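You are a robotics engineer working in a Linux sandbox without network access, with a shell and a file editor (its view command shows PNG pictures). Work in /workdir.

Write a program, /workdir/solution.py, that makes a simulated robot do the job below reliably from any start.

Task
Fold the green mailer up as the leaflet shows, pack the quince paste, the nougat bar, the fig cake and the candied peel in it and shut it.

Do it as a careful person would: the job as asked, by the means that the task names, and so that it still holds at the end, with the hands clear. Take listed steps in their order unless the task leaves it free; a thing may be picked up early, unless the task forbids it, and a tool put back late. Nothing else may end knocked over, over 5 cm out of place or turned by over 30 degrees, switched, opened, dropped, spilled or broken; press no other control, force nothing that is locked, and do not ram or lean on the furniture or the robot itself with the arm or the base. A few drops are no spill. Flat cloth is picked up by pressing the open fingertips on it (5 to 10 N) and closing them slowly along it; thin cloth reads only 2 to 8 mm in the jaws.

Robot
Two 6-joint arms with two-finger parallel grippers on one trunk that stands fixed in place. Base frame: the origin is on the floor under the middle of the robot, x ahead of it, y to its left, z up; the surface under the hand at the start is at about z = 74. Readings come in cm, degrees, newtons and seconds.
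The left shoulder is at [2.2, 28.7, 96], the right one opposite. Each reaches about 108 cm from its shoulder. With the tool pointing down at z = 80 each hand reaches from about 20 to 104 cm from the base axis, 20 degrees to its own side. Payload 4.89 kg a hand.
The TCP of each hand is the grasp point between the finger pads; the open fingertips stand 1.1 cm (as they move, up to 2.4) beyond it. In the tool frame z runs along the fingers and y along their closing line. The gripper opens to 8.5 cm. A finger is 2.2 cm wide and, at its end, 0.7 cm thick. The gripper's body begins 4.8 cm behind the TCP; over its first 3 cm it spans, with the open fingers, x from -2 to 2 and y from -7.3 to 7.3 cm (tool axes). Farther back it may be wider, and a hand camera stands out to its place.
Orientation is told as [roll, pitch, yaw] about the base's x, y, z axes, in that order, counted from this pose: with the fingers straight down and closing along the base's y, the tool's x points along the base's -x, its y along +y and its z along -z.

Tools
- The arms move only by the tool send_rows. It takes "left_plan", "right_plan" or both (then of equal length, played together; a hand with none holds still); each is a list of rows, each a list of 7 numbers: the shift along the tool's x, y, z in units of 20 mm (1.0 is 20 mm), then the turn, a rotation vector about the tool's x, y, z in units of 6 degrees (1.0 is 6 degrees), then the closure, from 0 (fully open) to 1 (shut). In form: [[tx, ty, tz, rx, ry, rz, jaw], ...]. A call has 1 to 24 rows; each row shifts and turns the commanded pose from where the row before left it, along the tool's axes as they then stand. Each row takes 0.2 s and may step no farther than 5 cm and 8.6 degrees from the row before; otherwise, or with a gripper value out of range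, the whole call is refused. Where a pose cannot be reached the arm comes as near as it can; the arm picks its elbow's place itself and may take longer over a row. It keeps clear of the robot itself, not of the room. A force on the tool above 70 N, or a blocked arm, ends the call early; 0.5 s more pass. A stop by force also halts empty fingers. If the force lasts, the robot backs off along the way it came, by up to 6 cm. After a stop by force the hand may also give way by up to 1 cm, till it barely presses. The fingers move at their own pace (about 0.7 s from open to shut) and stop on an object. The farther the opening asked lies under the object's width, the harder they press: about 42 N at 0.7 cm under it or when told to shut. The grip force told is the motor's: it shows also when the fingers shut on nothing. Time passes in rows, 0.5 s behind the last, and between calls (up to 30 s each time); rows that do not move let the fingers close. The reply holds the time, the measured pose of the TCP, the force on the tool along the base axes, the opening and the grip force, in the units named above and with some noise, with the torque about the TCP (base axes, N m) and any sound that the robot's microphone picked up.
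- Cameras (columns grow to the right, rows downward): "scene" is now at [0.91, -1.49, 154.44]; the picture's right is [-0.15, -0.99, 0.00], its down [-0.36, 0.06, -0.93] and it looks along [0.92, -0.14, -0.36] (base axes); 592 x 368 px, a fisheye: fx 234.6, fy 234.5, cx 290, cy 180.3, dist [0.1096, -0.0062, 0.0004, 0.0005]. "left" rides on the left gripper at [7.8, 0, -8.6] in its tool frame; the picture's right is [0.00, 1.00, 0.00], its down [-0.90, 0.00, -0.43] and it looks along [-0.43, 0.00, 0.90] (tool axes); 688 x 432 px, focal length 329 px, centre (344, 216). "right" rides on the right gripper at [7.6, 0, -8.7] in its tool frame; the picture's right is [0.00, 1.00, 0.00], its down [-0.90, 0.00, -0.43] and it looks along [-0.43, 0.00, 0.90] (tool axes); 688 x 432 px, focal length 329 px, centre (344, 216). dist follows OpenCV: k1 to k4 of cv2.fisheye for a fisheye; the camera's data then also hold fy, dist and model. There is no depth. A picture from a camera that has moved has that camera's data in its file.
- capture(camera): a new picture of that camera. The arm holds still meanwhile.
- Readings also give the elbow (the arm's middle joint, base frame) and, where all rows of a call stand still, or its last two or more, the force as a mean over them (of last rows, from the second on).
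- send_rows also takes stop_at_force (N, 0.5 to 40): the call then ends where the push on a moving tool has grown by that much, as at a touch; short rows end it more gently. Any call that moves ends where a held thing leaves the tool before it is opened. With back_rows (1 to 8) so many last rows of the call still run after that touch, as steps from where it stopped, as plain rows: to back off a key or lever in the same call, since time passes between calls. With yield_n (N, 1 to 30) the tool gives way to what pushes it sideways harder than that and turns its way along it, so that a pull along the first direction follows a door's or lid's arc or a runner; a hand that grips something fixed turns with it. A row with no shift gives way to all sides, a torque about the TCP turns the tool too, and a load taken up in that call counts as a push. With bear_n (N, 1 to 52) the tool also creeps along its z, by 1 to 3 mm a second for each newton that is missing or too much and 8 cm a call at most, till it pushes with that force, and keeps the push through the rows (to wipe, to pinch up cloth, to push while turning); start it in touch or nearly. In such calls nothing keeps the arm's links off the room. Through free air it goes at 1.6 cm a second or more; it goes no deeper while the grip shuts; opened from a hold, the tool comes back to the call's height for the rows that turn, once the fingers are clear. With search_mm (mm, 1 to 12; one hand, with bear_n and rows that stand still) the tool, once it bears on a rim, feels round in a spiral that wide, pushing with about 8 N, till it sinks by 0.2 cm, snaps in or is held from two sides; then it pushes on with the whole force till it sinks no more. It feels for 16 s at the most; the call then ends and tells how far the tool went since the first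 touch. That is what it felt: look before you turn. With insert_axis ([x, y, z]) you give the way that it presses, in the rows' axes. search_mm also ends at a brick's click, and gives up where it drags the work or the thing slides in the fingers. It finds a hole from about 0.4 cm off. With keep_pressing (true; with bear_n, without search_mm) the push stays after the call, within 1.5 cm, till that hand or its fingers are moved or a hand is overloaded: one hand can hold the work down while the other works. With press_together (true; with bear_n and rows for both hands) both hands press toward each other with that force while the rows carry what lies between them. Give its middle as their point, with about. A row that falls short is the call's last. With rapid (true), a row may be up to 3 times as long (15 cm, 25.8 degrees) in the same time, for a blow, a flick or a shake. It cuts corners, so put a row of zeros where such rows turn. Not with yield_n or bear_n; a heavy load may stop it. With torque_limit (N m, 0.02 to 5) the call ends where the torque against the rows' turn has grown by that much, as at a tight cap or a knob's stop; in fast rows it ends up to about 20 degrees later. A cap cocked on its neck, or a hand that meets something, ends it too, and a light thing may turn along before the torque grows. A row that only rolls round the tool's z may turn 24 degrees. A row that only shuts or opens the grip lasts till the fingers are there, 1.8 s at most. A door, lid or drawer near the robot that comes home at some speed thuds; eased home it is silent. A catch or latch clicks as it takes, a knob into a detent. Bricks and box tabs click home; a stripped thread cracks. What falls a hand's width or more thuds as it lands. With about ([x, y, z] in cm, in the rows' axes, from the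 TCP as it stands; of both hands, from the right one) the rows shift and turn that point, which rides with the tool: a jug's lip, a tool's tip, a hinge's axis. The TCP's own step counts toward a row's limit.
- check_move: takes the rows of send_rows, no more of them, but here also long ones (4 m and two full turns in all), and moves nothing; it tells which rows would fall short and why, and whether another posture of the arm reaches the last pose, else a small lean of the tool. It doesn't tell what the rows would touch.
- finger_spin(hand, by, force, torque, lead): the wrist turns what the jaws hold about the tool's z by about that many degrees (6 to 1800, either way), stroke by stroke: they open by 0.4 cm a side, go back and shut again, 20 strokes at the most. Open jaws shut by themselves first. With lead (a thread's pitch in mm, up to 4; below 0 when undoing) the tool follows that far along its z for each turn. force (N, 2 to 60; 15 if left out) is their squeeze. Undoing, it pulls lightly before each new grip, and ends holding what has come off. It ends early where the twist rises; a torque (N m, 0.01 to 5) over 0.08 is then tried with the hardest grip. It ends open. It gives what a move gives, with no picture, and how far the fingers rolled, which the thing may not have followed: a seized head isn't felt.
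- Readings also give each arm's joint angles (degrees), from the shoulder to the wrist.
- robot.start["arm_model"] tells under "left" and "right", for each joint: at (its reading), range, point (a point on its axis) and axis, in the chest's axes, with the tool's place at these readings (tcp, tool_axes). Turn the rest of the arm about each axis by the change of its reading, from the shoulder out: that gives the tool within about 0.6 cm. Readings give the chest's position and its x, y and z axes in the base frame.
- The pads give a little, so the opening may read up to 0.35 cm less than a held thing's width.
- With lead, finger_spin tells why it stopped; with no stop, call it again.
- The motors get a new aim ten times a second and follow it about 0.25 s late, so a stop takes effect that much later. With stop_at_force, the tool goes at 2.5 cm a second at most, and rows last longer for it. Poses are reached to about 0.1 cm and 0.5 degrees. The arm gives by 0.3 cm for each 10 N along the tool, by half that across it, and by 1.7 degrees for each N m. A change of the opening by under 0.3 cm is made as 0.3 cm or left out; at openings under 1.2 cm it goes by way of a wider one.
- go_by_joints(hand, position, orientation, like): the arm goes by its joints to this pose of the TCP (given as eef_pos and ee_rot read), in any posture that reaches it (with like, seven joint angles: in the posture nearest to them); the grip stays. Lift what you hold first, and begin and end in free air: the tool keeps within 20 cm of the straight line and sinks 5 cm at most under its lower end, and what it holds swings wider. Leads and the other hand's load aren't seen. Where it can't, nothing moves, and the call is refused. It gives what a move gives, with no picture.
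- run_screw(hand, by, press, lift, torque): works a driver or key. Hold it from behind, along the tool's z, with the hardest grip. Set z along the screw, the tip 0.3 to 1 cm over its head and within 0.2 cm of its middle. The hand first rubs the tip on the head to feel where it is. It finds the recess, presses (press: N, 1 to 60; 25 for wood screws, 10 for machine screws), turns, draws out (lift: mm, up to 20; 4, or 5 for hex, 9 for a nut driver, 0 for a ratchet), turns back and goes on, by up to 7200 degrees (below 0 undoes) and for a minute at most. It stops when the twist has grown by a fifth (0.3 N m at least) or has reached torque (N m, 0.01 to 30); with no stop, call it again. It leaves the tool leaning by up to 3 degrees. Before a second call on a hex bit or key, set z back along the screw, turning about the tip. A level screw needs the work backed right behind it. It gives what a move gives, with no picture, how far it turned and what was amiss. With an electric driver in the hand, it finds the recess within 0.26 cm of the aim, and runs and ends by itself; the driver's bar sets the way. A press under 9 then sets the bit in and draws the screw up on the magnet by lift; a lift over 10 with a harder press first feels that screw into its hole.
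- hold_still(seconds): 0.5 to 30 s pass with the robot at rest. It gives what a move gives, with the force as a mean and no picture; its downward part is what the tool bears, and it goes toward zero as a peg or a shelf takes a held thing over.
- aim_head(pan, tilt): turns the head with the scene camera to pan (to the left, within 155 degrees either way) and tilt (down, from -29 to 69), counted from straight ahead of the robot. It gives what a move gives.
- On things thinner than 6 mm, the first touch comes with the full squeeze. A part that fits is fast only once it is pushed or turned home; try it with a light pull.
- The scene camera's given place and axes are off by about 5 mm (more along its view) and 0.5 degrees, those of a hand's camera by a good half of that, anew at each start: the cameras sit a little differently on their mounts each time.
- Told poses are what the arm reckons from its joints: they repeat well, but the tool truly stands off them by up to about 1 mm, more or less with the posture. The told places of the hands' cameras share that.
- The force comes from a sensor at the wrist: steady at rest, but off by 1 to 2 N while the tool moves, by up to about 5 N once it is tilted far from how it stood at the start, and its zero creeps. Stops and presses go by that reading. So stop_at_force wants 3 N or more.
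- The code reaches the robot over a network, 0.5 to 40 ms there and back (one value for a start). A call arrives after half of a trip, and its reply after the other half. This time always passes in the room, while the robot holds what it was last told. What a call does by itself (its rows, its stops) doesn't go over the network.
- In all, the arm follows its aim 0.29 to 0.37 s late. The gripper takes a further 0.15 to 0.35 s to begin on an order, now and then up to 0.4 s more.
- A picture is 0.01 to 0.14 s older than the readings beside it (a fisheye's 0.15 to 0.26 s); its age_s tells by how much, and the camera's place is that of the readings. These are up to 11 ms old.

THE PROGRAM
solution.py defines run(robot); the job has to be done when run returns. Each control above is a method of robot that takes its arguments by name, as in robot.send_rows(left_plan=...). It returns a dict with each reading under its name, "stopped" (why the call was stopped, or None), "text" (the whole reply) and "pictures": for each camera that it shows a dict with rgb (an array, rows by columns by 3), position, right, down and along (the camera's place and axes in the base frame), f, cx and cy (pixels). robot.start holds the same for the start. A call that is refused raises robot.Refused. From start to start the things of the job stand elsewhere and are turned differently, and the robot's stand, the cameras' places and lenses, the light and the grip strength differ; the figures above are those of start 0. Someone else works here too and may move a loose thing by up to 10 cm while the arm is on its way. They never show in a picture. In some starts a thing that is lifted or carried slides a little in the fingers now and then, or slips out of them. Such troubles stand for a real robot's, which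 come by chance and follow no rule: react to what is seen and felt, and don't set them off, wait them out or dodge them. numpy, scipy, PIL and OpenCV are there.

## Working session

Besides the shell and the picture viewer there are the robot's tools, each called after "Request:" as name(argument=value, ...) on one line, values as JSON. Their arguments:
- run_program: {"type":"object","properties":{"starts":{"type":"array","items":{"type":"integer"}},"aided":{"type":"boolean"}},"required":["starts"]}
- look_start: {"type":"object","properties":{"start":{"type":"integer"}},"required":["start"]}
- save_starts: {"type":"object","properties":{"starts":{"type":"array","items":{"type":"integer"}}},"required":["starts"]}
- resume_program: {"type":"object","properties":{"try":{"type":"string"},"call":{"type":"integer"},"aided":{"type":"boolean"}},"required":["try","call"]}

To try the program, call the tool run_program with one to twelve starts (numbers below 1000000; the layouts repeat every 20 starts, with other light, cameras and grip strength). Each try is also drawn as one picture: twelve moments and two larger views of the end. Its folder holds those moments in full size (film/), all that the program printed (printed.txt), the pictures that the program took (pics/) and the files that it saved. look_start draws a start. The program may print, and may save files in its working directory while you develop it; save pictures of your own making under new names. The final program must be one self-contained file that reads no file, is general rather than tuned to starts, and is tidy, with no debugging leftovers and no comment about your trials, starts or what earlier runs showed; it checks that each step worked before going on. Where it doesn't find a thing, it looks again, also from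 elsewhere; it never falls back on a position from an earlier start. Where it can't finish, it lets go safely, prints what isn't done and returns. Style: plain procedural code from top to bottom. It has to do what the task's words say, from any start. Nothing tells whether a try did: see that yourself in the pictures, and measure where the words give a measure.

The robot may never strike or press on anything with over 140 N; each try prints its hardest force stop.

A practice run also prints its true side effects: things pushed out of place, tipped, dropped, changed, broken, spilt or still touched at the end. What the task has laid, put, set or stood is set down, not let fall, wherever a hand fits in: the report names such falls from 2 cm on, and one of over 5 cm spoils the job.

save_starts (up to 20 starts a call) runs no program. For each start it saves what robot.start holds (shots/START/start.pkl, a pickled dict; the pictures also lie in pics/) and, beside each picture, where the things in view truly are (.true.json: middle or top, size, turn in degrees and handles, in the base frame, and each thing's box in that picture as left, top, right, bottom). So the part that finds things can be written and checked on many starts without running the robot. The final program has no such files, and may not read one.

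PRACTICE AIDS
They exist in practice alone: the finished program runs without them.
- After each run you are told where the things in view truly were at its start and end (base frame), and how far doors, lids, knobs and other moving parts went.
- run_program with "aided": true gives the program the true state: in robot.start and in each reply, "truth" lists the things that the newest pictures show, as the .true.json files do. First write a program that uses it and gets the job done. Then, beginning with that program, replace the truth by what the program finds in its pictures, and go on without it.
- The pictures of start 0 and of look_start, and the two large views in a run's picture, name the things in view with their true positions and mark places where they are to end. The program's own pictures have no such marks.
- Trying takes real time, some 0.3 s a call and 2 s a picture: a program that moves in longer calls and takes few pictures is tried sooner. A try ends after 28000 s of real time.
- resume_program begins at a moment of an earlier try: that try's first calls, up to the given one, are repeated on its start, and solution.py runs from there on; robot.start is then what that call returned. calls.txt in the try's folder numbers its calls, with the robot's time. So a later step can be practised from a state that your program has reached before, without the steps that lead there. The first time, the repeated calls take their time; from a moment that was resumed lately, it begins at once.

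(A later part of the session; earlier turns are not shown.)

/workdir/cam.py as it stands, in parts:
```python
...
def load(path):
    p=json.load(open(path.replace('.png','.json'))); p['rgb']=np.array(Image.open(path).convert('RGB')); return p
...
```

```bash
cd /workdir; ls; cat lib0.py; cat solution.py; ls runs
```

```text
cam.py
last.sh
lib0.py
log.txt
mont.py
pics
runs
shots
solution.py
start0
summ.py
import numpy as np, cv2, time, json, pickle
from scipy.spatial.transform import Rotation as Rot, Slerp
np.set_printoptions(precision=2,suppress=True,linewidth=200)
R0=np.diag([-1.,1,-1])
def rpy2R(r): return Rot.from_euler('xyz',r,degrees=True).as_matrix()@R0
def R2rpy(R): return Rot.from_matrix(R@R0).as_euler('xyz',degrees=True)
def rot(ax,deg):
    ax=np.array(ax,float); return Rot.from_rotvec(ax/np.linalg.norm(ax)*np.radians(deg)).as_matrix()
def sind(a): return np.sin(np.radians(a))
def cosd(a): return np.cos(np.radians(a))
U,V,W=np.eye(3)
S={}
def init(robot):
    S['robot']=robot; S['r']=robot.start
    for h in('left','right'):
        S[h]=[np.array(robot.start[h+'_eef_pos'],float),rpy2R(robot.start[h+'_ee_rot']),float(np.clip(1-robot.start[h+'_finger_gap']/8.5,0,1))]
        if S[h][2]>.97: S[h][2]=1.
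def meas(h): return np.array(S['r'][h+'_eef_pos'],float),rpy2R(S['r'][h+'_ee_rot'])
def sync(h): S[h][:2]=meas(h)
def setbox(c,yaw): S['c']=np.array([c[0],c[1],74.]); S['B']=rot(W,yaw)
def B(p): return S['c']+S['B']@np.array(p,float)
def iB(p): return S['B'].T@(np.array(p,float)-S['c'])
def truth():
    return {t['name'].replace('green mailer ',''):t for t in S['r'].get('truth',[])}
def snap(*cams):
    for c in cams or ('scene',):
        r=S['robot'].capture(camera=c)
        if 'truth' in r: S['r']['truth']=r['truth']
    return r['pictures'][c]
def boxtruth():
    t=truth()['green mailer']; setbox(t['centre'],t['yaw'])
def short(n): return ''.join(w[0] for w in n.split()).upper() if n not in('lid',) else n
LOG=open('/workdir/log.txt','w')
def log(*a): print(*a,file=LOG,flush=True)
PREV={}
def show(tag=''):
    r=S['r']; s=f"[{r['clock']:.0f}] {tag}"
    f=lambda v,n=2:' '.join(f'{x:.{n}f}' for x in v)
    for h in('left','right'):
        p,R=meas(h); s+=f" |{h[0]} {f(iB(p+R[:,2]*tiplen(r[h+'_finger_gap'])))} F {f(S['B'].T@np.array(r[h+'_contact_force']),1)}"
        if r[h+'_finger_gap']>.03: s+=f" g{r[h+'_finger_gap']}"
    t=truth()
    if t:
        m=t.get('green mailer')
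        if m:
            k=f"{f(m['centre'],1)} {m['yaw']:.0f} {m['tilt']}"
            if PREV.get('m')!=k: s+=' |M '+k
            PREV['m']=k
        s+=' |'
        for n,x in sorted(t.items()):
            if 'now' in x and abs(x['now']-PREV.get(n,0))>.6:
                s+=f" {short(n)}={x['now']:.0f}"; PREV[n]=x['now']
    log(s)
def tiplen(gap): return np.sqrt(5.75**2-(gap/2-.57)**2)-3.32
def frame(z,y):
    z=np.array(z,float); z/=np.linalg.norm(z); y=np.array(y,float); y=y-z*(y@z); y/=np.linalg.norm(y)
    return np.stack([np.cross(y,z),y,z],1)
def tip(p,Rb,j=1.,off=(0,0,2.4)):
    R=S['B']@Rb
    return [B(p)-R@np.array(off,float),R,j]
def go(left=None,right=None,step=4.,ang=8.,hold=0,**kw):
    ways={h:(w if isinstance(w[0],list) else [w]) for h,w in(('left',left),('right',right)) if w is not None}
    m=max(len(w) for w in ways.values())
    rows={h:[] for h in ways}; cur={h:S[h] for h in ways}
    for k in range(m):
        tg={h:w[min(k,len(w)-1)] for h,w in ways.items()}
        n=max(1,*[int(np.ceil(max(np.linalg.norm(tg[h][0]-cur[h][0])/step,np.degrees(Rot.from_matrix(cur[h][1].T@tg[h][1]).magnitude())/ang)-1e-6)) for h in ways])
        for h in ways:
            p,R,_=cur[h]; p1,R1,j=tg[h]; rv=Rot.from_matrix(R.T@R1).as_rotvec()
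            for i in range(n):
                Ri=R@Rot.from_rotvec(rv*i/n).as_matrix()
                rows[h].append([float(x) for x in(*(Ri.T@(p1-p)/n/2),*(np.degrees(rv)/n/6),j)])
        cur=tg
    for h in ways: rows[h]+=[[0]*6+[float(cur[h][2])]]*hold
    N=len(next(iter(rows.values())))
    for i in range(0,N,24):
        r=S['robot'].send_rows(**{h+'_plan':rows[h][i:i+24] for h in ways},**kw); S['r']=r
        ex=[l for l in r['text'].split('\n') if not l.startswith(('clock','left_','right_','chest','head pan','left joints','right joints','stops so far'))]
        if ex: log('  !!',' / '.join(ex)[:300])
        if r['stopped']: break
    for h in ways:
        S[h]=list(cur[h])
        if r['stopped']: sync(h)
        elif np.linalg.norm(meas(h)[0]-S[h][0])>1.5: log('  !! off',h,meas(h)[0]-S[h][0]); sync(h)
    return r
def rel(h,d,j=None):
    return [S[h][0]+S['B']@np.array(d,float),S[h][1],S[h][2] if j is None else j]
exec(open('/workdir/lib0.py').read())
def run(robot):
    init(robot); boxtruth()
    D=frame(-W,-U)
    def lift(h,o,hold,Rh,edge,out,L,Rl,off,pre,angs):
        edge=np.array(edge,float); out=np.array(out,float); hold=np.array(hold,float)
        go(**{h:rel(h,[0,0,6]),o:rel(o,[0,0,6])}) if meas(h)[0][2]<90 else None
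        boxtruth()
        go(**{o:tip(hold+8*W,Rh),h:tip(edge+out*.8+8*W,Rl,1,off)},hold=2)
        go(**{o:tip(hold+1.2*W,Rh),h:tip(edge+out*.8+.8*W,Rl,1,off)},hold=2); sync(h); sync(o)
        go(**{o:tip(hold-.6*W,Rh),h:tip(edge+out*.8-.03*W,Rl,1,off)},step=.5,hold=2); show('hold')
        go(**{h:tip(edge-out*pre-.03*W,Rl,1,off)},step=.4,hold=1); show('edge')
        for seg in angs:
            go(**{h:[tip(edge-out*(L-(L-pre)*cosd(a))+W*(L-pre)*sind(a),Rl,1,off) for a in seg]}); show(f'lift {seg[-1]}')
        go(**{h:rel(h,out*3)}); show('off')
    lift('right','left',[0,0,0],rot(U,-25)@rot(V,-25)@D,[3,-11.37,0],-V,5.72,D,(-1.1,0,2.4),.6,[(3,6,10,15),(20,25,30),(35,40,45)])
    lift('right','left',[2,1,0],rot(V,-25)@D,[22.0,0,0],U,12.2,rot(W,90)@D,(-1.1,0,2.4),.35,[(2,4,7,10),(13,16,20),(25,30)])
    lift('left','right',[-2,1,0],rot(V,25)@D,[-22.0,0,0],-U,12.2,D,(0,-.65,2.4),.35,[(2,4,7,10),(13,16,20),(25,30)])
    lift('right','left',[0,2,0],rot(V,-25)@D,[0,27.6,0],V,22,D,(1.1,0,2.4),.35,[(1,2,4,6),(8,10,12),(15,18,21)])
    snap('scene')
002_start4
003_start4
004_start4
005_start4
006_start4
007_start4
008_start4
009_start2
010_start2
011_start2
012_start2
013_start2
```

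```bash
cd /workdir; cat cam.py; cat mont.py; cat last.sh; cat summ.py; ls shots/2 shots/2/pics; ls pics | head -50
```

```text
import numpy as np, cv2
def ray(p,u,v):
    if p.get('model')=='fisheye':
        K=np.array([[p['f'],0,p['cx']],[0,p['fy'],p['cy']],[0,0,1.]])
        q=cv2.fisheye.undistortPoints(np.array([[[u,v]]],float),K,np.array(p['dist'],float))[0,0]
    else: q=((u-p['cx'])/p['f'],(v-p['cy'])/p['f'])
    d=np.array(p['along'])+q[0]*np.array(p['right'])+q[1]*np.array(p['down'])
    return d/np.linalg.norm(d)
def onplane(p,u,v,z=74.):
    d=ray(p,u,v); o=np.array(p['position']); return o+d*(z-o[2])/d[2]
def proj(p,P):
    P=np.asarray(P,float); d=P-np.array(p['position'])
    x=d@np.array(p['right']); y=d@np.array(p['down']); z=d@np.array(p['along'])
    if p.get('model')=='fisheye':
        r=np.hypot(x,y); th=np.arctan2(r,z); k=p['dist']
        td=th*(1+k[0]*th**2+k[1]*th**4+k[2]*th**6+k[3]*th**8)
        return np.stack([p['cx']+p['f']*td*x/(r+1e-9),p['cy']+p['fy']*td*y/(r+1e-9)],-1)
    return np.stack([p['cx']+p['f']*x/z,p['cy']+p['f']*y/z],-1)
def topview(p,x0,x1,y0,y1,s,z=74.):
    xs=np.arange(x1,x0,-1/s); ys=np.arange(y1,y0,-1/s)
    X,Y=np.meshgrid(xs,ys,indexing='ij')
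    uv=proj(p,np.stack([X,Y,np.full_like(X,z)],-1)).astype(np.float32)
    return cv2.remap(p['rgb'],uv[...,0],uv[...,1],cv2.INTER_CUBIC)
import json
from PIL import Image
def load(path):
    p=json.load(open(path.replace('.png','.json'))); p['rgb']=np.array(Image.open(path).convert('RGB')); return p
def boxview(p,c,yaw,u0,u1,v0,v1,s,z=74.15):
    a=np.radians(yaw); eu=np.array([np.cos(a),np.sin(a),0]); ev=np.array([-np.sin(a),np.cos(a),0])
    V,U=np.meshgrid(np.arange(v1,v0,-1/s),np.arange(u0,u1,1/s),indexing='ij')
    P=np.array([c[0],c[1],z])+U[...,None]*eu+V[...,None]*ev
    uv=proj(p,P).astype(np.float32)
    return cv2.remap(p['rgb'],uv[...,0],uv[...,1],cv2.INTER_CUBIC)
import sys,glob,os
from PIL import Image,ImageDraw
d=sorted(glob.glob('/workdir/runs/*'))[-1]
args=sys.argv[1:]
if args and args[0].startswith('r='): d=sorted(glob.glob('/workdir/runs/'+args.pop(0)[2:]+'*'))[-1]
cols=2; sc=1.
while args and '=' in args[0]:
    k,v=args.pop(0).split('=')
    if k=='c': cols=int(v)
    if k=='s': sc=float(v)
fs=[f for f in sorted(glob.glob(d+'/pics/*.png')) if not os.path.basename(f).startswith('000')]
print(d,[os.path.basename(f)[:-4] for f in fs][-40:])
if args: fs=[f for a in args for f in (fs[int(a):] if a.startswith('-') else fs) if a.startswith('-') or a in os.path.basename(f)]
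w,h=int(688*sc),int(432*sc)
M=Image.new('RGB',(w*cols,h*((len(fs)+cols-1)//cols)))
for i,f in enumerate(fs):
    im=Image.open(f).convert('RGB')
    if 'scene' not in f: im=im.rotate(180).resize((w,h),Image.LANCZOS)
    else:
        import cam,numpy as np
        p=cam.load(f)
        c=cam.proj(p,[float(os.environ.get('CX',58)),float(os.environ.get('CY',-4)),78]); im=im.crop((c[0]-100,c[1]-63,c[0]+100,c[1]+63)).resize((w,h),Image.LANCZOS)
    ImageDraw.Draw(im).text((4,4),os.path.basename(f),fill='yellow')
    M.paste(im,((i%cols)*w,(i//cols)*h))
M.save('/workdir/pics/a.png')
#!/bin/bash
d=$(ls -d /workdir/runs/* | sort | tail -1); echo $d; cat $d/printed.txt | cut -c1-${1:-220}
import json,pickle,numpy as np
for s in range(20):
    th={}
    for c in ['scene','left','right']:
        for t in json.load(open(f'shots/{s}/pics/000_{c}.true.json'))['things']:
            th[t['name']]=t
    st=pickle.load(open(f'shots/{s}/start.pkl','rb'))
    m=th['green mailer']
    print(s,'mailer',m['centre'],m['size'],m['yaw'],'inside',th.get('green mailer inside',{}).get('size'),'L',st['left_eef_pos'],'R',st['right_eef_pos'],st['head pan, tilt'], st['chest position'])
    for n,t in th.items():
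        if not n.startswith('green mailer'):
            print('    ',n,t.get('centre'),t.get('size'),t.get('yaw'))
shots/2:
pics
start.pkl

shots/2/pics:
000_left.json
000_left.png
000_left.true.json
000_right.json
000_right.png
000_right.true.json
000_scene.json
000_scene.png
000_scene.true.json
a.png
b.png
c.png
m_left_0.png
m_left_1.png
m_right_0.png
m_right_1.png
m_scene_0.png
m_scene_1.png
tops.png
```

View /workdir/start0/pics/000_scene.png

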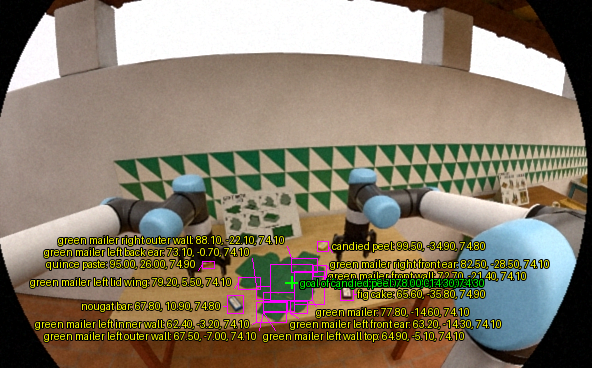

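```bash
cd /workdir; python summ.py | cut -c1-150 | grep -v leaflet | head -120; python - <<'E'
import json
print(json.dumps(json.load(open('shots/2/pics/000_scene.true.json')))[:5000])
E
```

```text
0 mailer [77.8, -14.6, 74.1] [19.6, 11.3, 0.3] -36.0 inside [15.2, 8.6] L [54.13, 14.41, 105.35] R [57.08, -31.23, 102.99] [-8.9, 21.3] [0.0, -0.01, 9
     quince paste [95.0, 26.0, 74.9] [6.2, 4.0, 1.8] 106.0
     nougat bar [67.8, 10.9, 74.8] [7.0, 3.4, 1.7] -150.0
     fig cake [65.6, -35.8, 74.9] [5.6, 4.2, 1.8] 165.0
     candied peel [99.5, -34.9, 74.8] [6.4, 3.8, 1.7] 132.0
1 mailer [67.0, -7.7, 74.1] [19.6, 11.3, 0.3] -78.0 inside [15.2, 8.6] L [53.05, 18.07, 98.28] R [53.16, -32.41, 98.71] [-1.3, 56.4] [-0.0, 0.01, 96.0
     quince paste [69.3, 25.6, 74.9] [6.2, 4.0, 1.8] 55.0
     nougat bar [80.3, 18.1, 74.8] [7.0, 3.4, 1.7] 112.0
     fig cake [87.9, -33.1, 74.9] [5.6, 4.2, 1.8] 2.0
     candied peel [76.6, -56.7, 74.8] [6.4, 3.8, 1.7] -39.0
2 mailer [66.0, -10.1, 74.1] [19.6, 11.3, 0.3] -91.0 inside [15.2, 8.6] L [64.15, 8.58, 97.46] R [57.74, -38.34, 104.36] [-3.6, 51.0] [0.01, 0.01, 96.
     quince paste [71.8, 21.7, 74.9] [6.2, 4.0, 1.8] 14.0
     nougat bar [87.4, 9.5, 74.8] [7.0, 3.4, 1.7] -157.0
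     fig cake [55.8, -45.0, 74.9] [5.6, 4.2, 1.8] -163.0
     candied peel [66.6, -39.1, 74.8] [6.4, 3.8, 1.7] -16.0
3 mailer [70.7, -9.6, 74.1] [19.6, 11.3, 0.3] -99.0 inside [15.2, 8.6] L [58.69, 11.75, 100.06] R [54.57, -27.92, 103.08] [0.9, 47.4] [0.01, 0.01, 96.
     quince paste [75.2, 21.0, 74.9] [6.2, 4.0, 1.8] 39.0
     nougat bar [63.7, 29.5, 74.8] [7.0, 3.4, 1.7] -138.0
     fig cake [59.0, -34.9, 74.9] [5.6, 4.2, 1.8] -1.0
     candied peel [71.8, -39.5, 74.8] [6.4, 3.8, 1.7] 150.0
4 mailer [54.4, -8.0, 74.1] [19.6, 11.3, 0.3] -87.0 inside [15.2, 8.6] L [54.43, 13.28, 102.27] R [54.56, -27.72, 103.75] [1.6, 47.2] [-0.01, 0.0, 96.
     quince paste [74.0, 30.1, 74.9] [6.2, 4.0, 1.8] -173.0
     nougat bar [69.8, 16.0, 74.8] [7.0, 3.4, 1.7] 44.0
     fig cake [83.1, -26.7, 74.9] [5.6, 4.2, 1.8] 17.0
     candied peel [55.7, -36.5, 74.8] [6.4, 3.8, 1.7] 34.0
5 mailer [57.8, -10.8, 74.1] [19.6, 11.3, 0.3] -82.0 inside [15.2, 8.6] L [53.84, 15.62, 108.08] R [65.08, -40.68, 100.43] [-12.8, 56.7] [0.01, 0.0, 9
     quince paste [76.1, 16.1, 74.9] [6.2, 4.0, 1.8] -89.0
     nougat bar [64.8, 33.1, 74.8] [7.0, 3.4, 1.7] -113.0
     fig cake [74.1, -36.9, 74.9] [5.6, 4.2, 1.8] -157.0
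     candied peel [75.7, -26.2, 74.8] [6.4, 3.8, 1.7] -18.0
6 mailer [57.0, 0.5, 74.1] [19.6, 11.3, 0.3] -111.0 inside [15.2, 8.6] L [57.58, 32.52, 105.29] R [54.15, -26.17, 103.41] [-1.0, 44.9] [0.0, -0.0, 96.
     quince paste [62.9, 36.0, 74.9] [6.2, 4.0, 1.8] 55.0
     nougat bar [87.6, 29.7, 74.8] [7.0, 3.4, 1.7] -152.0
     fig cake [49.9, -27.2, 74.9] [5.6, 4.2, 1.8] -69.0
     candied peel [68.0, -28.1, 74.8] [6.4, 3.8, 1.7] -7.0
7 mailer [76.9, 11.0, 74.1] [19.6, 11.3, 0.3] -165.0 inside [15.2, 8.6] L [68.33, 30.31, 103.24] R [57.3, -20.74, 105.41] [-0.8, 56.1] [-0.0, 0.01, 95
     quince paste [62.3, 34.4, 74.9] [6.2, 4.0, 1.8] 3.0
     nougat bar [74.3, 40.1, 74.8] [7.0, 3.4, 1.7] -25.0
     fig cake [68.5, -37.6, 74.9] [5.6, 4.2, 1.8] -32.0
     candied peel [74.1, -22.9, 74.8] [6.4, 3.8, 1.7] 88.0
8 mailer [62.8, 10.3, 74.1] [19.6, 11.3, 0.3] -115.0 inside [15.2, 8.6] L [62.56, 32.87, 105.78] R [64.34, -25.61, 103.55] [3.2, 46.0] [-0.0, -0.0, 96
     quince paste [82.5, 41.5, 74.9] [6.2, 4.0, 1.8] 51.0
     nougat bar [88.8, 21.8, 74.8] [7.0, 3.4, 1.7] 49.0
     fig cake [59.5, -25.9, 74.9] [5.6, 4.2, 1.8] -89.0
     candied peel [78.1, -14.7, 74.8] [6.4, 3.8, 1.7] 59.0
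9 mailer [71.4, 10.8, 74.1] [19.6, 11.3, 0.3] -35.0 inside [15.2, 8.6] L [62.97, 36.45, 106.58] R [61.72, -15.01, 105.37] [25.9, 38.8] [0.01, 0.01, 96
     quince paste [69.4, 40.1, 74.9] [6.2, 4.0, 1.8] -168.0
     nougat bar [78.6, 47.9, 74.8] [7.0, 3.4, 1.7] 165.0
     fig cake [60.2, -17.9, 74.9] [5.6, 4.2, 1.8] -171.0
     candied peel [88.0, -13.4, 74.8] [6.4, 3.8, 1.7] 122.0
10 mailer [65.8, 8.8, 74.1] [19.6, 11.3, 0.3] -96.0 inside [15.2, 8.6] L [64.26, 31.58, 101.98] R [52.21, -20.6, 106.23] [11.8, 46.9] [-0.0, 0.01, 95.
     quince paste [62.2, 42.5, 74.9] [6.2, 4.0, 1.8] 165.0
     nougat bar [83.1, 28.2, 74.8] [7.0, 3.4, 1.7] 66.0
     fig cake [56.4, -20.1, 74.9] [5.6, 4.2, 1.8] -91.0
     candied peel [61.3, -30.5, 74.8] [6.4, 3.8, 1.7] 104.0
11 mailer [74.6, -6.2, 74.1] [19.6, 11.3, 0.3] 96.0 inside [15.2, 8.6] L [57.59, 18.21, 98.12] R [54.34, -29.73, 99.42] [-11.2, 42.8] [-0.01, 0.01, 96
     quince paste [88.6, 13.8, 74.9] [6.2, 4.0, 1.8] -25.0
     nougat bar [75.2, 23.8, 74.8] [7.0, 3.4, 1.7] -43.0
     fig cake [66.4, -48.5, 74.9] [5.6, 4.2, 1.8] -53.0
     candied peel [88.5, -32.6, 74.8] [6.4, 3.8, 1.7] 165.0
12 mailer [76.7, 18.1, 74.1] [19.6, 11.3, 0.3] -147.0 inside [15.2, 8.6] L [65.63, 36.03, 99.76] R [59.48, -10.1, 100.48] [18.6, 61.6] [-0.0, 0.0, 96.
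     quince paste [83.4, 51.2, 74.9] [6.2, 4.0, 1.8] 43.0
     nougat bar [73.6, 40.9, 74.8] [7.0, 3.4, 1.7] 13.0
     fig cake [73.3, -20.4, 74.9] [5.6, 4.2, 1.8] 114.0
     candied peel [86.3, -22.6, 74.8] [6.4, 3.8, 1.7] 138.0
13 mailer [68.5, 16.2, 74.1] [19.6, 11.3, 0.3] -58.0 inside [15.2, 8.6] L [57.39, 33.62, 101.29] R [55.26, -9.36, 104.02] [11.9, 44.6] [0.01, 0.01, 95
     quince paste [55.1, 39.9, 74.9] [6.2, 4.0, 1.8] 74.0
     nougat bar [83.2, 48.9, 74.8] [7.0, 3.4, 1.7] -63.0
     fig cake [72.0, -30.1, 74.9] [5.6, 4.2, 1.8] -157.0
     candied peel [78.3, -14.8, 74.8] [6.4, 3.8, 1.7] -150.0
14 mailer [64.2, -10.2, 74.1] [19.6, 11.3, 0.3] -93.0 inside [15.2, 8.6] L [55.27, 9.25, 104.77] R [65.79, -37.58, 97.43] [-20.2, 28.0] [-0.01, -0.01,
     quince paste [66.2, 20.6, 74.9] [6.2, 4.0, 1.8] -5.0
     nougat bar [76.9, 26.8, 74.8] [7.0, 3.4, 1.7] 32.0
     fig cake [56.8, -40.3, 74.9] [5.6, 4.2, 1.8] -58.0
     candied peel [70.7, -44.6, 74.8] [6.4, 3.8, 1.7] -123.0
15 mailer [71.8, 0.0, 74.1] [19.6, 11.3, 0.3] -57.0 inside [15.2, 8.6] L [55.4, 21.97, 108.1] R [70.14, -36.39, 102.12] [-0.8, 45.3] [0.01, 0.01, 96.0
     quince paste [68.9, 29.0, 74.9] [6.2, 4.0, 1.8] -139.0
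     nougat bar [69.7, 39.7, 74.8] [7.0, 3.4, 1.7] -100.0
     fig cake [64.8, -45.4, 74.9] [5.6, 4.2, 1.8] 106.0
     candied peel [84.6, -31.3, 74.8] [6.4, 3.8, 1.7] -165.0
16 mailer [79.8, -8.4, 74.1] [19.6, 11.3, 0.3] 167.0 inside [15.2, 8.6] L [54.42, 13.35, 105.22] R [63.27, -43.95, 97.4] [5.3, 57.3] [0.0, -0.0, 96.02
     quince paste [71.3, 32.0, 74.9] [6.2, 4.0, 1.8] 125.0
     nougat bar [73.3, 23.3, 74.8] [7.0, 3.4, 1.7] 149.0
     fig cake [62.3, -36.9, 74.9] [5.6, 4.2, 1.8] -118.0
     candied peel [76.1, -50.3, 74.8] [6.4, 3.8, 1.7] 119.0
17 mailer [65.8, 1.5, 74.1] [19.6, 11.3, 0.3] -97.0 inside [15.2, 8.6] L [61.29, 31.1, 99.51] R [66.21, -30.84, 105.11] [2.2, 27.6] [-0.01, 0.0, 96.01
     quince paste [69.8, 31.8, 74.9] [6.2, 4.0, 1.8] -17.0
     nougat bar [82.8, 23.3, 74.8] [7.0, 3.4, 1.7] 165.0
     fig cake [82.9, -23.8, 74.9] [5.6, 4.2, 1.8] 22.0
     candied peel [77.2, -33.3, 74.8] [6.4, 3.8, 1.7] -23.0
18 mailer [61.4, -8.2, 74.1] [19.6, 11.3, 0.3] -180.0 inside [15.2, 8.6] L [58.02, 20.28, 107.52] R [57.21, -33.14, 104.65] [-11.9, 56.9] [-0.0, -0.0,
     quince paste [49.0, 22.9, 74.9] [6.2, 4.0, 1.8] 37.0
     nougat bar [58.2, 40.0, 74.8] [7.0, 3.4, 1.7] 167.0
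     fig cake [50.8, -47.0, 74.9] [5.6, 4.2, 1.8] 58.0
     candied peel [43.0, -31.4, 74.8] [6.4, 3.8, 1.7] 87.0
19 mailer [67.2, 22.2, 74.1] [19.6, 11.3, 0.3] 142.0 inside [15.2, 8.6] L [54.77, 36.36, 101.59] R [61.76, -15.23, 104.21] [33.6, 68.8] [-0.0, -0.0, 9
     quince paste [89.5, 30.9, 74.9] [6.2, 4.0, 1.8] -73.0
     nougat bar [65.6, 46.9, 74.8] [7.0, 3.4, 1.7] 180.0
     fig cake [54.4, -9.6, 74.9] [5.6, 4.2, 1.8] -68.0
     candied peel [57.5, -18.4, 74.8] [6.4, 3.8, 1.7] 75.0
{"time_s": 0.0, "things": [{"name": "green mailer", "centre": [66.0, -10.1, 74.1], "size": [19.6, 11.3, 0.3], "yaw": -91.0, "tilt": 0, "foot_top_z": [74.0, 74.3], "box": [277, 157, 326, 179]}, {"name": "quince paste", "centre": [71.8, 21.7, 74.9], "size": [6.2, 4.0, 1.8], "yaw": 14.0, "tilt": 0, "foot_top_z": [74.0, 75.8], "box": [223, 153, 234, 167]}, {"name": "green mailer inside", "top": [66.4, -10.1, 74.3], "size": [15.2, 8.6], "yaw": -91.0}, {"name": "nougat bar", "centre": [87.4, 9.5, 74.8], "size": [7.0, 3.4, 1.7], "yaw": -157.0, "tilt": 0, "foot_top_z": [74.0, 75.7], "box": [251, 130, 263, 143]}, {"name": "fig cake", "centre": [55.8, -45.0, 74.9], "size": [5.6, 4.2, 1.8], "yaw": -163.0, "tilt": 0, "foot_top_z": [74.0, 75.8], "box": [377, 175, 393, 189]}, {"name": "candied peel", "centre": [66.6, -39.1, 74.8], "size": [6.4, 3.8, 1.7], "yaw": -16.0, "tilt": 0, "foot_top_z": [74.0, 75.7], "box": [361, 157, 371, 171]}, {"name": "green mailer left inner wall", "centre": [66.3, 9.1, 74.1], "handles": [[66.3, 11.2, 74.1]], "moves": "turns", "axis": [1.0, -0.01, 0.0], "pivot": [66.3, 6.3, 74.1], "now": 0.0, "shut_open": [90.0, 0.0], "box": [249, 160, 264, 179]}, {"name": "green mailer left wall top", "centre": [66.3, 5.9, 74.1], "moves": "turns", "axis": [1.0, -0.01, 0.0], "pivot": [66.3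, 5.6, 74.1], "now": 0.0, "shut_open": [90.0, 0.0]}, {"name": "green mailer left outer wall", "centre": [66.2, 2.7, 74.1], "moves": "turns", "axis": [1.0, -0.01, 0.0], "pivot": [66.2, -0.2, 74.1], "now": -0.0, "shut_open": [90.0, 0.0], "box": [264, 158, 278, 179]}, {"name": "green mailer left front ear", "centre": [57.8, 2.0, 74.1], "handles": [[58.2, 4.0, 74.1]], "moves": "turns", "axis": [1.0, -0.01, 0.0], "pivot": [57.5, -0.4, 74.1], "now": -0.0, "shut_open": [90.0, 0.0], "box": [266, 179, 280, 190]}, {"name": "green mailer left back ear", "centre": [74.6, 1.8, 74.1], "handles": [[74.3, 3.8, 74.1]], "moves": "turns", "axis": [1.0, -0.01, 0.0], "pivot": [74.8, -0.7, 74.1], "now": 0.0, "shut_open": [90.0, 0.0], "box": [267, 150, 279, 158]}, {"name": "green mailer front wall", "centre": [57.5, -9.9, 74.1], "moves": "turns", "axis": [0.01, 1.0, 0.0], "pivot": [60.4, -10.0, 74.1], "now": 0.0, "shut_open": [90.0, 0.0], "box": [278, 177, 327, 191]}, {"name": "green mailer left lid wing", "centre": [83.2, 0.5, 74.1], "handles": [[84.4, 2.5, 74.1]], "moves": "turns", "axis": [1.0, -0.01, 0.0], "pivot": [82.9, -1.6, 74.1], "now": 0.0, "shut_open": [90.0, 0.0], "box": [269, 136, 280, 149]}, {"name": "green mailer back wall", "centre": [74.6, -10.2, 74.1], "moves": "turns", "axis": [-0.01, -1.0, 0.0], "pivot": [71.7, -10.1, 74.1], "now": -0.0, "shut_open": [90.0, 0.0], "box": [278, 149, 321, 159]}, {"name": "green mailer right inner wall", "centre": [65.8, -29.2, 74.1], "handles": [[65.7, -31.3, 74.1]], "moves": "turns", "axis": [-1.0, 0.01, 0.0], "pivot": [65.8, -26.4, 74.1], "now": 0.0, "shut_open": [90.0, 0.0], "box": [336, 157, 354, 177]}, {"name": "green mailer right wall top", "centre": [65.8, -26.0, 74.1], "moves": "turns", "axis": [-1.0, 0.01, 0.0], "pivot": [65.8, -25.7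, 74.1], "now": 0.0, "shut_open": [90.0, 0.0]}]}
```

```bash
cd /workdir; ls runs/002_start4/pics runs/003_start4/pics runs/012_start2/pics; python -c "
from PIL import Image
for f in ['b','c','tops']:
    print(f,Image.open('pics/'+f+'.png').size)"; cat runs/012_start2/calls.txt | head -5; ls runs/012_start2
```

```text
runs/002_start4/pics:
000_left.json
000_left.png
000_right.json
000_right.png
000_scene.json
000_scene.png
003_right.json
003_right.png
006_right.json
006_right.png
008_right.json
008_right.png
010_right.json
010_right.png
013_right.json
013_right.png
015_right.json
015_right.png
017_right.json
017_right.png
020_right.json
020_right.png
022_right.json
022_right.png
024_right.json
024_right.png
026_right.json
026_right.png
029_right.json
029_right.png

runs/003_start4/pics:
000_left.json
000_left.png
000_right.json
000_right.png
000_scene.json
000_scene.png
015_scene.json
015_scene.png
016_left.json
016_left.png
017_right.json
017_right.png
019_scene.json
019_scene.png
020_left.json
020_left.png
021_right.json
021_right.png
028_scene.json
028_scene.png
029_left.json
029_left.png
030_right.json
030_right.png

runs/012_start2/pics:
000_left.json
000_left.png
000_right.json
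000_right.png
000_scene.json
000_scene.png
007_scene.json
007_scene.png
041_left.json
041_left.png
042_right.json
042_right.png
046_left.json
046_left.png
047_scene.json
047_scene.png
b (1440, 1260)
c (1376, 864)
tops (1800, 1500)
1 2.9 s send_rows
2 4.4 s send_rows
3 5.7 s send_rows
4 8.8 s send_rows
5 9.9 s send_rows
calls.txt
film
film.png
pics
printed.txt
solution.py
```

View /workdir/pics/b.png

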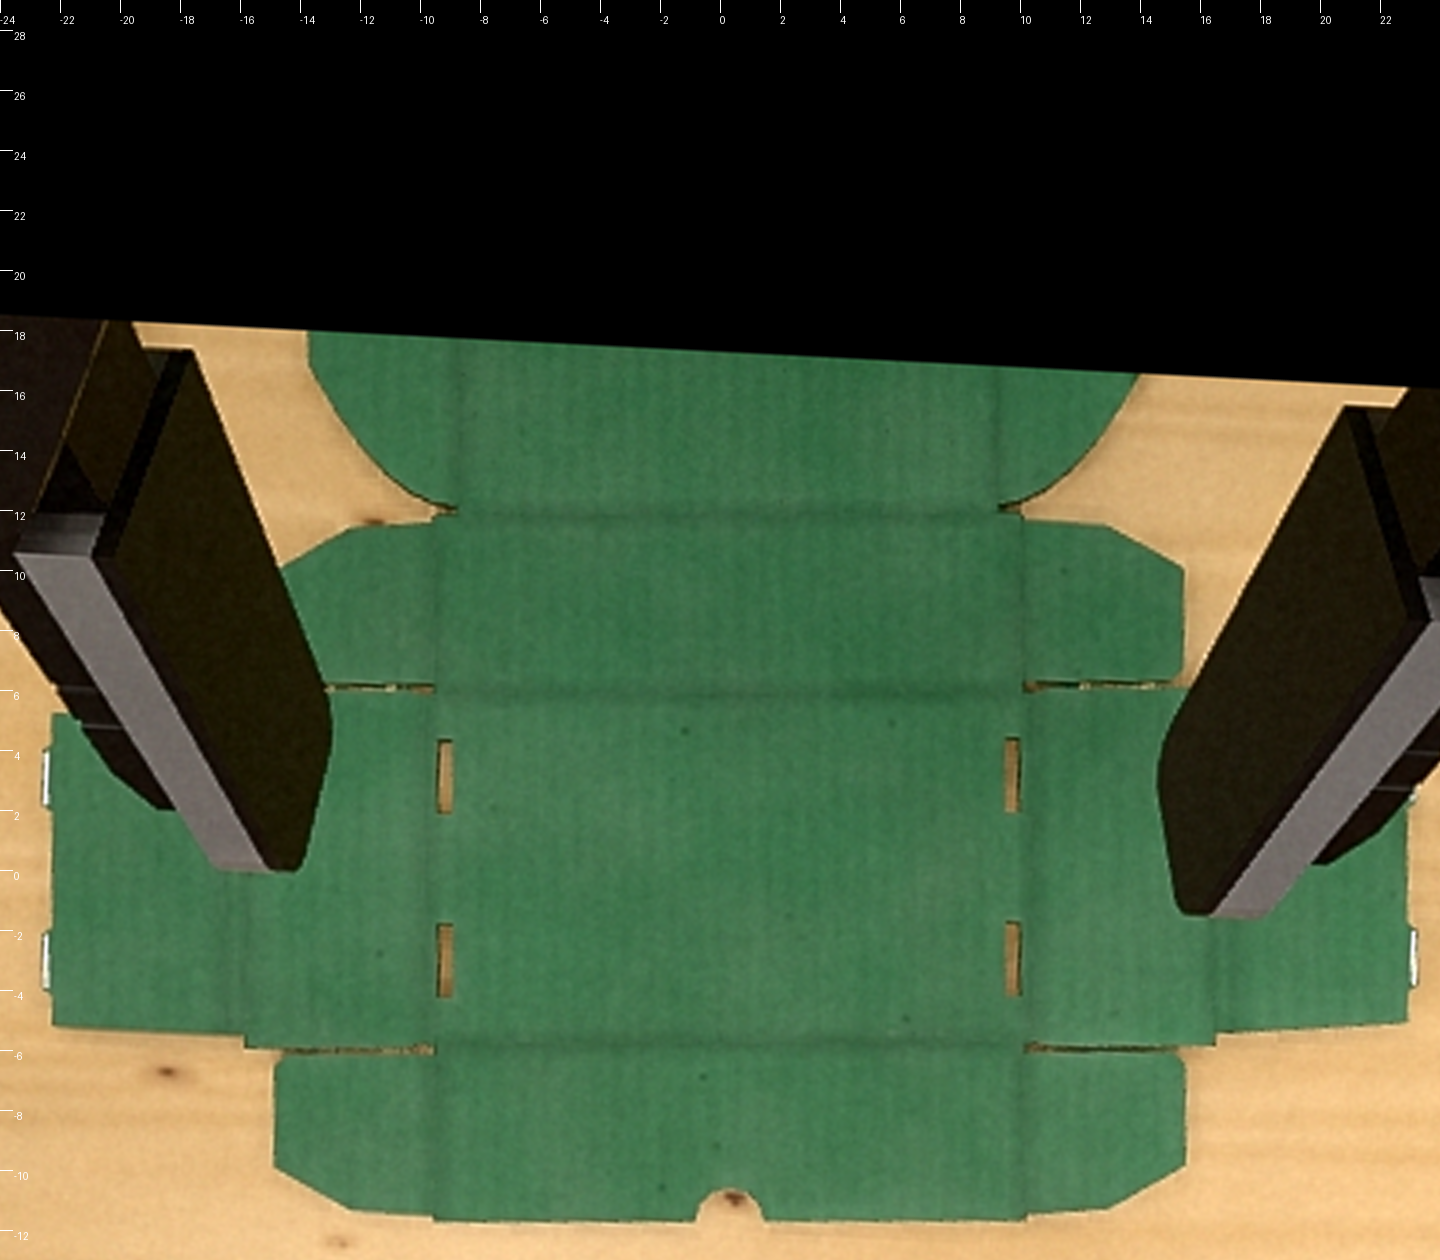

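View /workdir/pics/c.png

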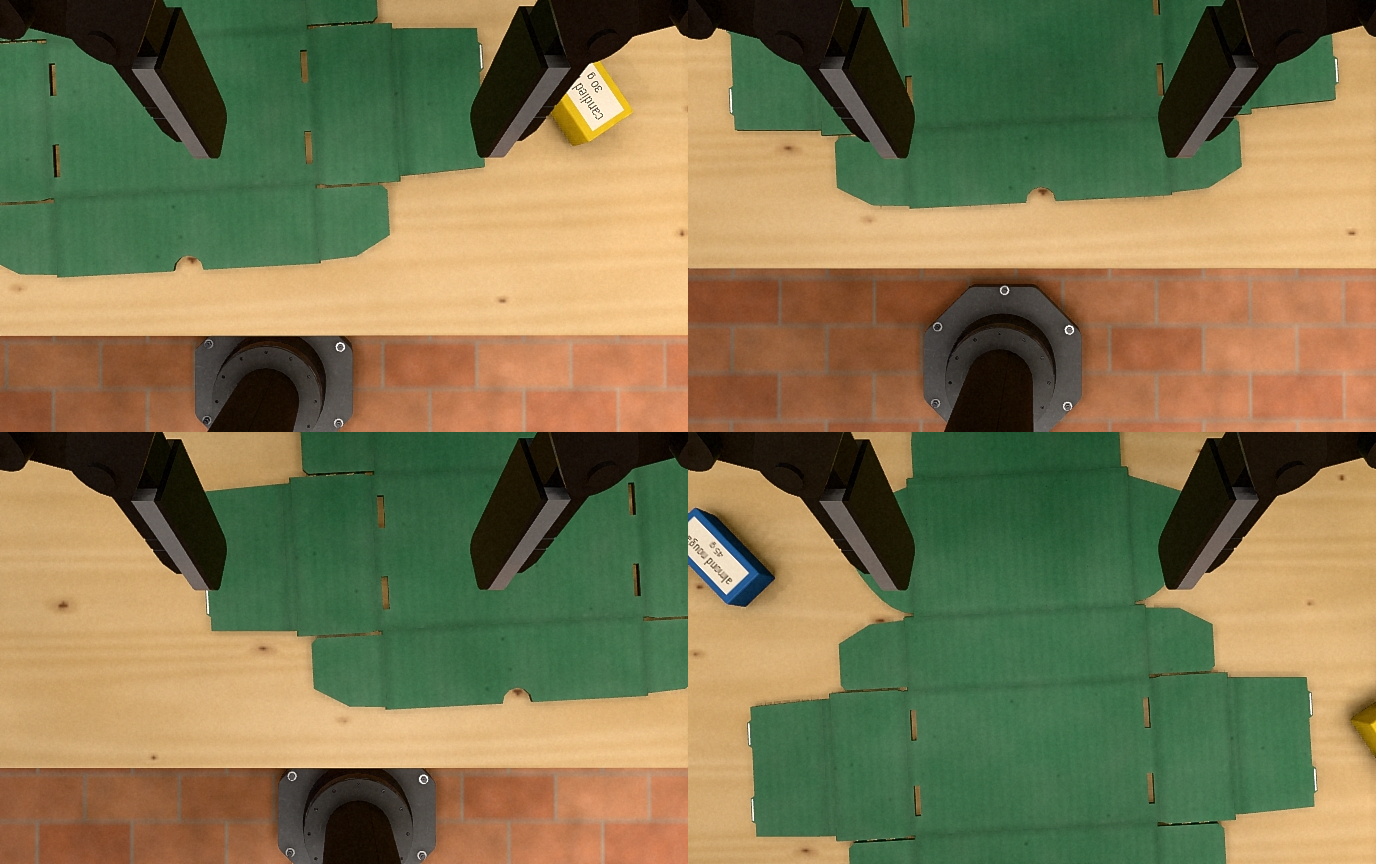

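```bash
cd /workdir; python mont.py r=002 c=4 s=0.5; cat runs/012_start2/solution.py
```

```text
/workdir/runs/002_start4 ['003_right', '006_right', '008_right', '010_right', '013_right', '015_right', '017_right', '020_right', '022_right', '024_right', '026_right', '029_right']
exec(open('/workdir/lib0.py').read())
def run(robot):
    init(robot); boxtruth()
    D=frame(-W,-U)
    RL=rot(V,-45)@D
    go(left=tip([-7,3,10],RL),right=tip([8,4,10],rot(V,35)@D),hold=3)
    go(left=tip([-7,3,1],RL),right=tip([8,4,1],rot(V,35)@D),hold=1)
    go(left=tip([-7,3,0.1],RL),right=tip([8,4,0.1],rot(V,35)@D),step=.5,hold=1)
    go(left=rel('left',[0,-12,0]),right=rel('right',[0,-12,0]),step=1.); show('dragged')
    go(left=rel('left',[0,0,2]),right=rel('right',[0,0,8])); snap(); boxtruth()
    RR=rot(U,25)@D
    RL=rot(U,-40)@D
    go(left=tip([-3.5,2,3.],RL,0,(0,0,1.1)),right=tip([4,-15,8],RR),hold=2); sync('left'); sync('right')
    go(left=tip([-3.5,2,.2],RL,0,(0,0,1.1)),right=tip([4,-15,-3.5],RR),step=2,hold=2); show('hold')
    go(right=tip([4,-11.5,-3.5],RR),hold=3); show('under')
    def at(a):
        if a<=60: return tip(np.array([4,-5.65-5.72*cosd(a),5.72*sind(a)])+RR@np.array([1.1,0,2]),RR)
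        R=RR
        n=np.array([0,-sind(a),-cosd(a)]); d=np.array([0,-cosd(a),sind(a)])
        return tip(np.array([4,-5.65,.15])+d*3.9+n*(.15+abs(n@R[:,0])*1.1+abs(n@R[:,1])*.7),R)
    def cyc(top,wait=0):
        go(right=[at(a) for a in range(S['last'],top+1,15)],hold=3); show(f'to {top}')
        if wait: S['r']=robot.hold_still(seconds=wait); show('held')
        S['last']=top//30*15-15
        go(right=[at(a) for a in range(top,S['last']-1,-15)],hold=3); show(f'back')
    S['last']=0
    cyc(90); cyc(90); cyc(90); cyc(90,30)
    S['r']=robot.hold_still(seconds=30); show('waited')
    cyc(135); cyc(150)
    go(right=[at(a) for a in range(S['last'],151,15)],hold=3)
    for a in (155,160,165,170,175,180):
        go(right=at(a),hold=3); show(f'to {a}')
        if np.linalg.norm(S['r']['right_contact_force'])>30: break
    snap('left','right')
    go(right=[at(a) for a in range(150,59,-15)],hold=3); show(f'back')
    S['r']=robot.hold_still(seconds=30); show('waited')
    snap('left','scene')
```

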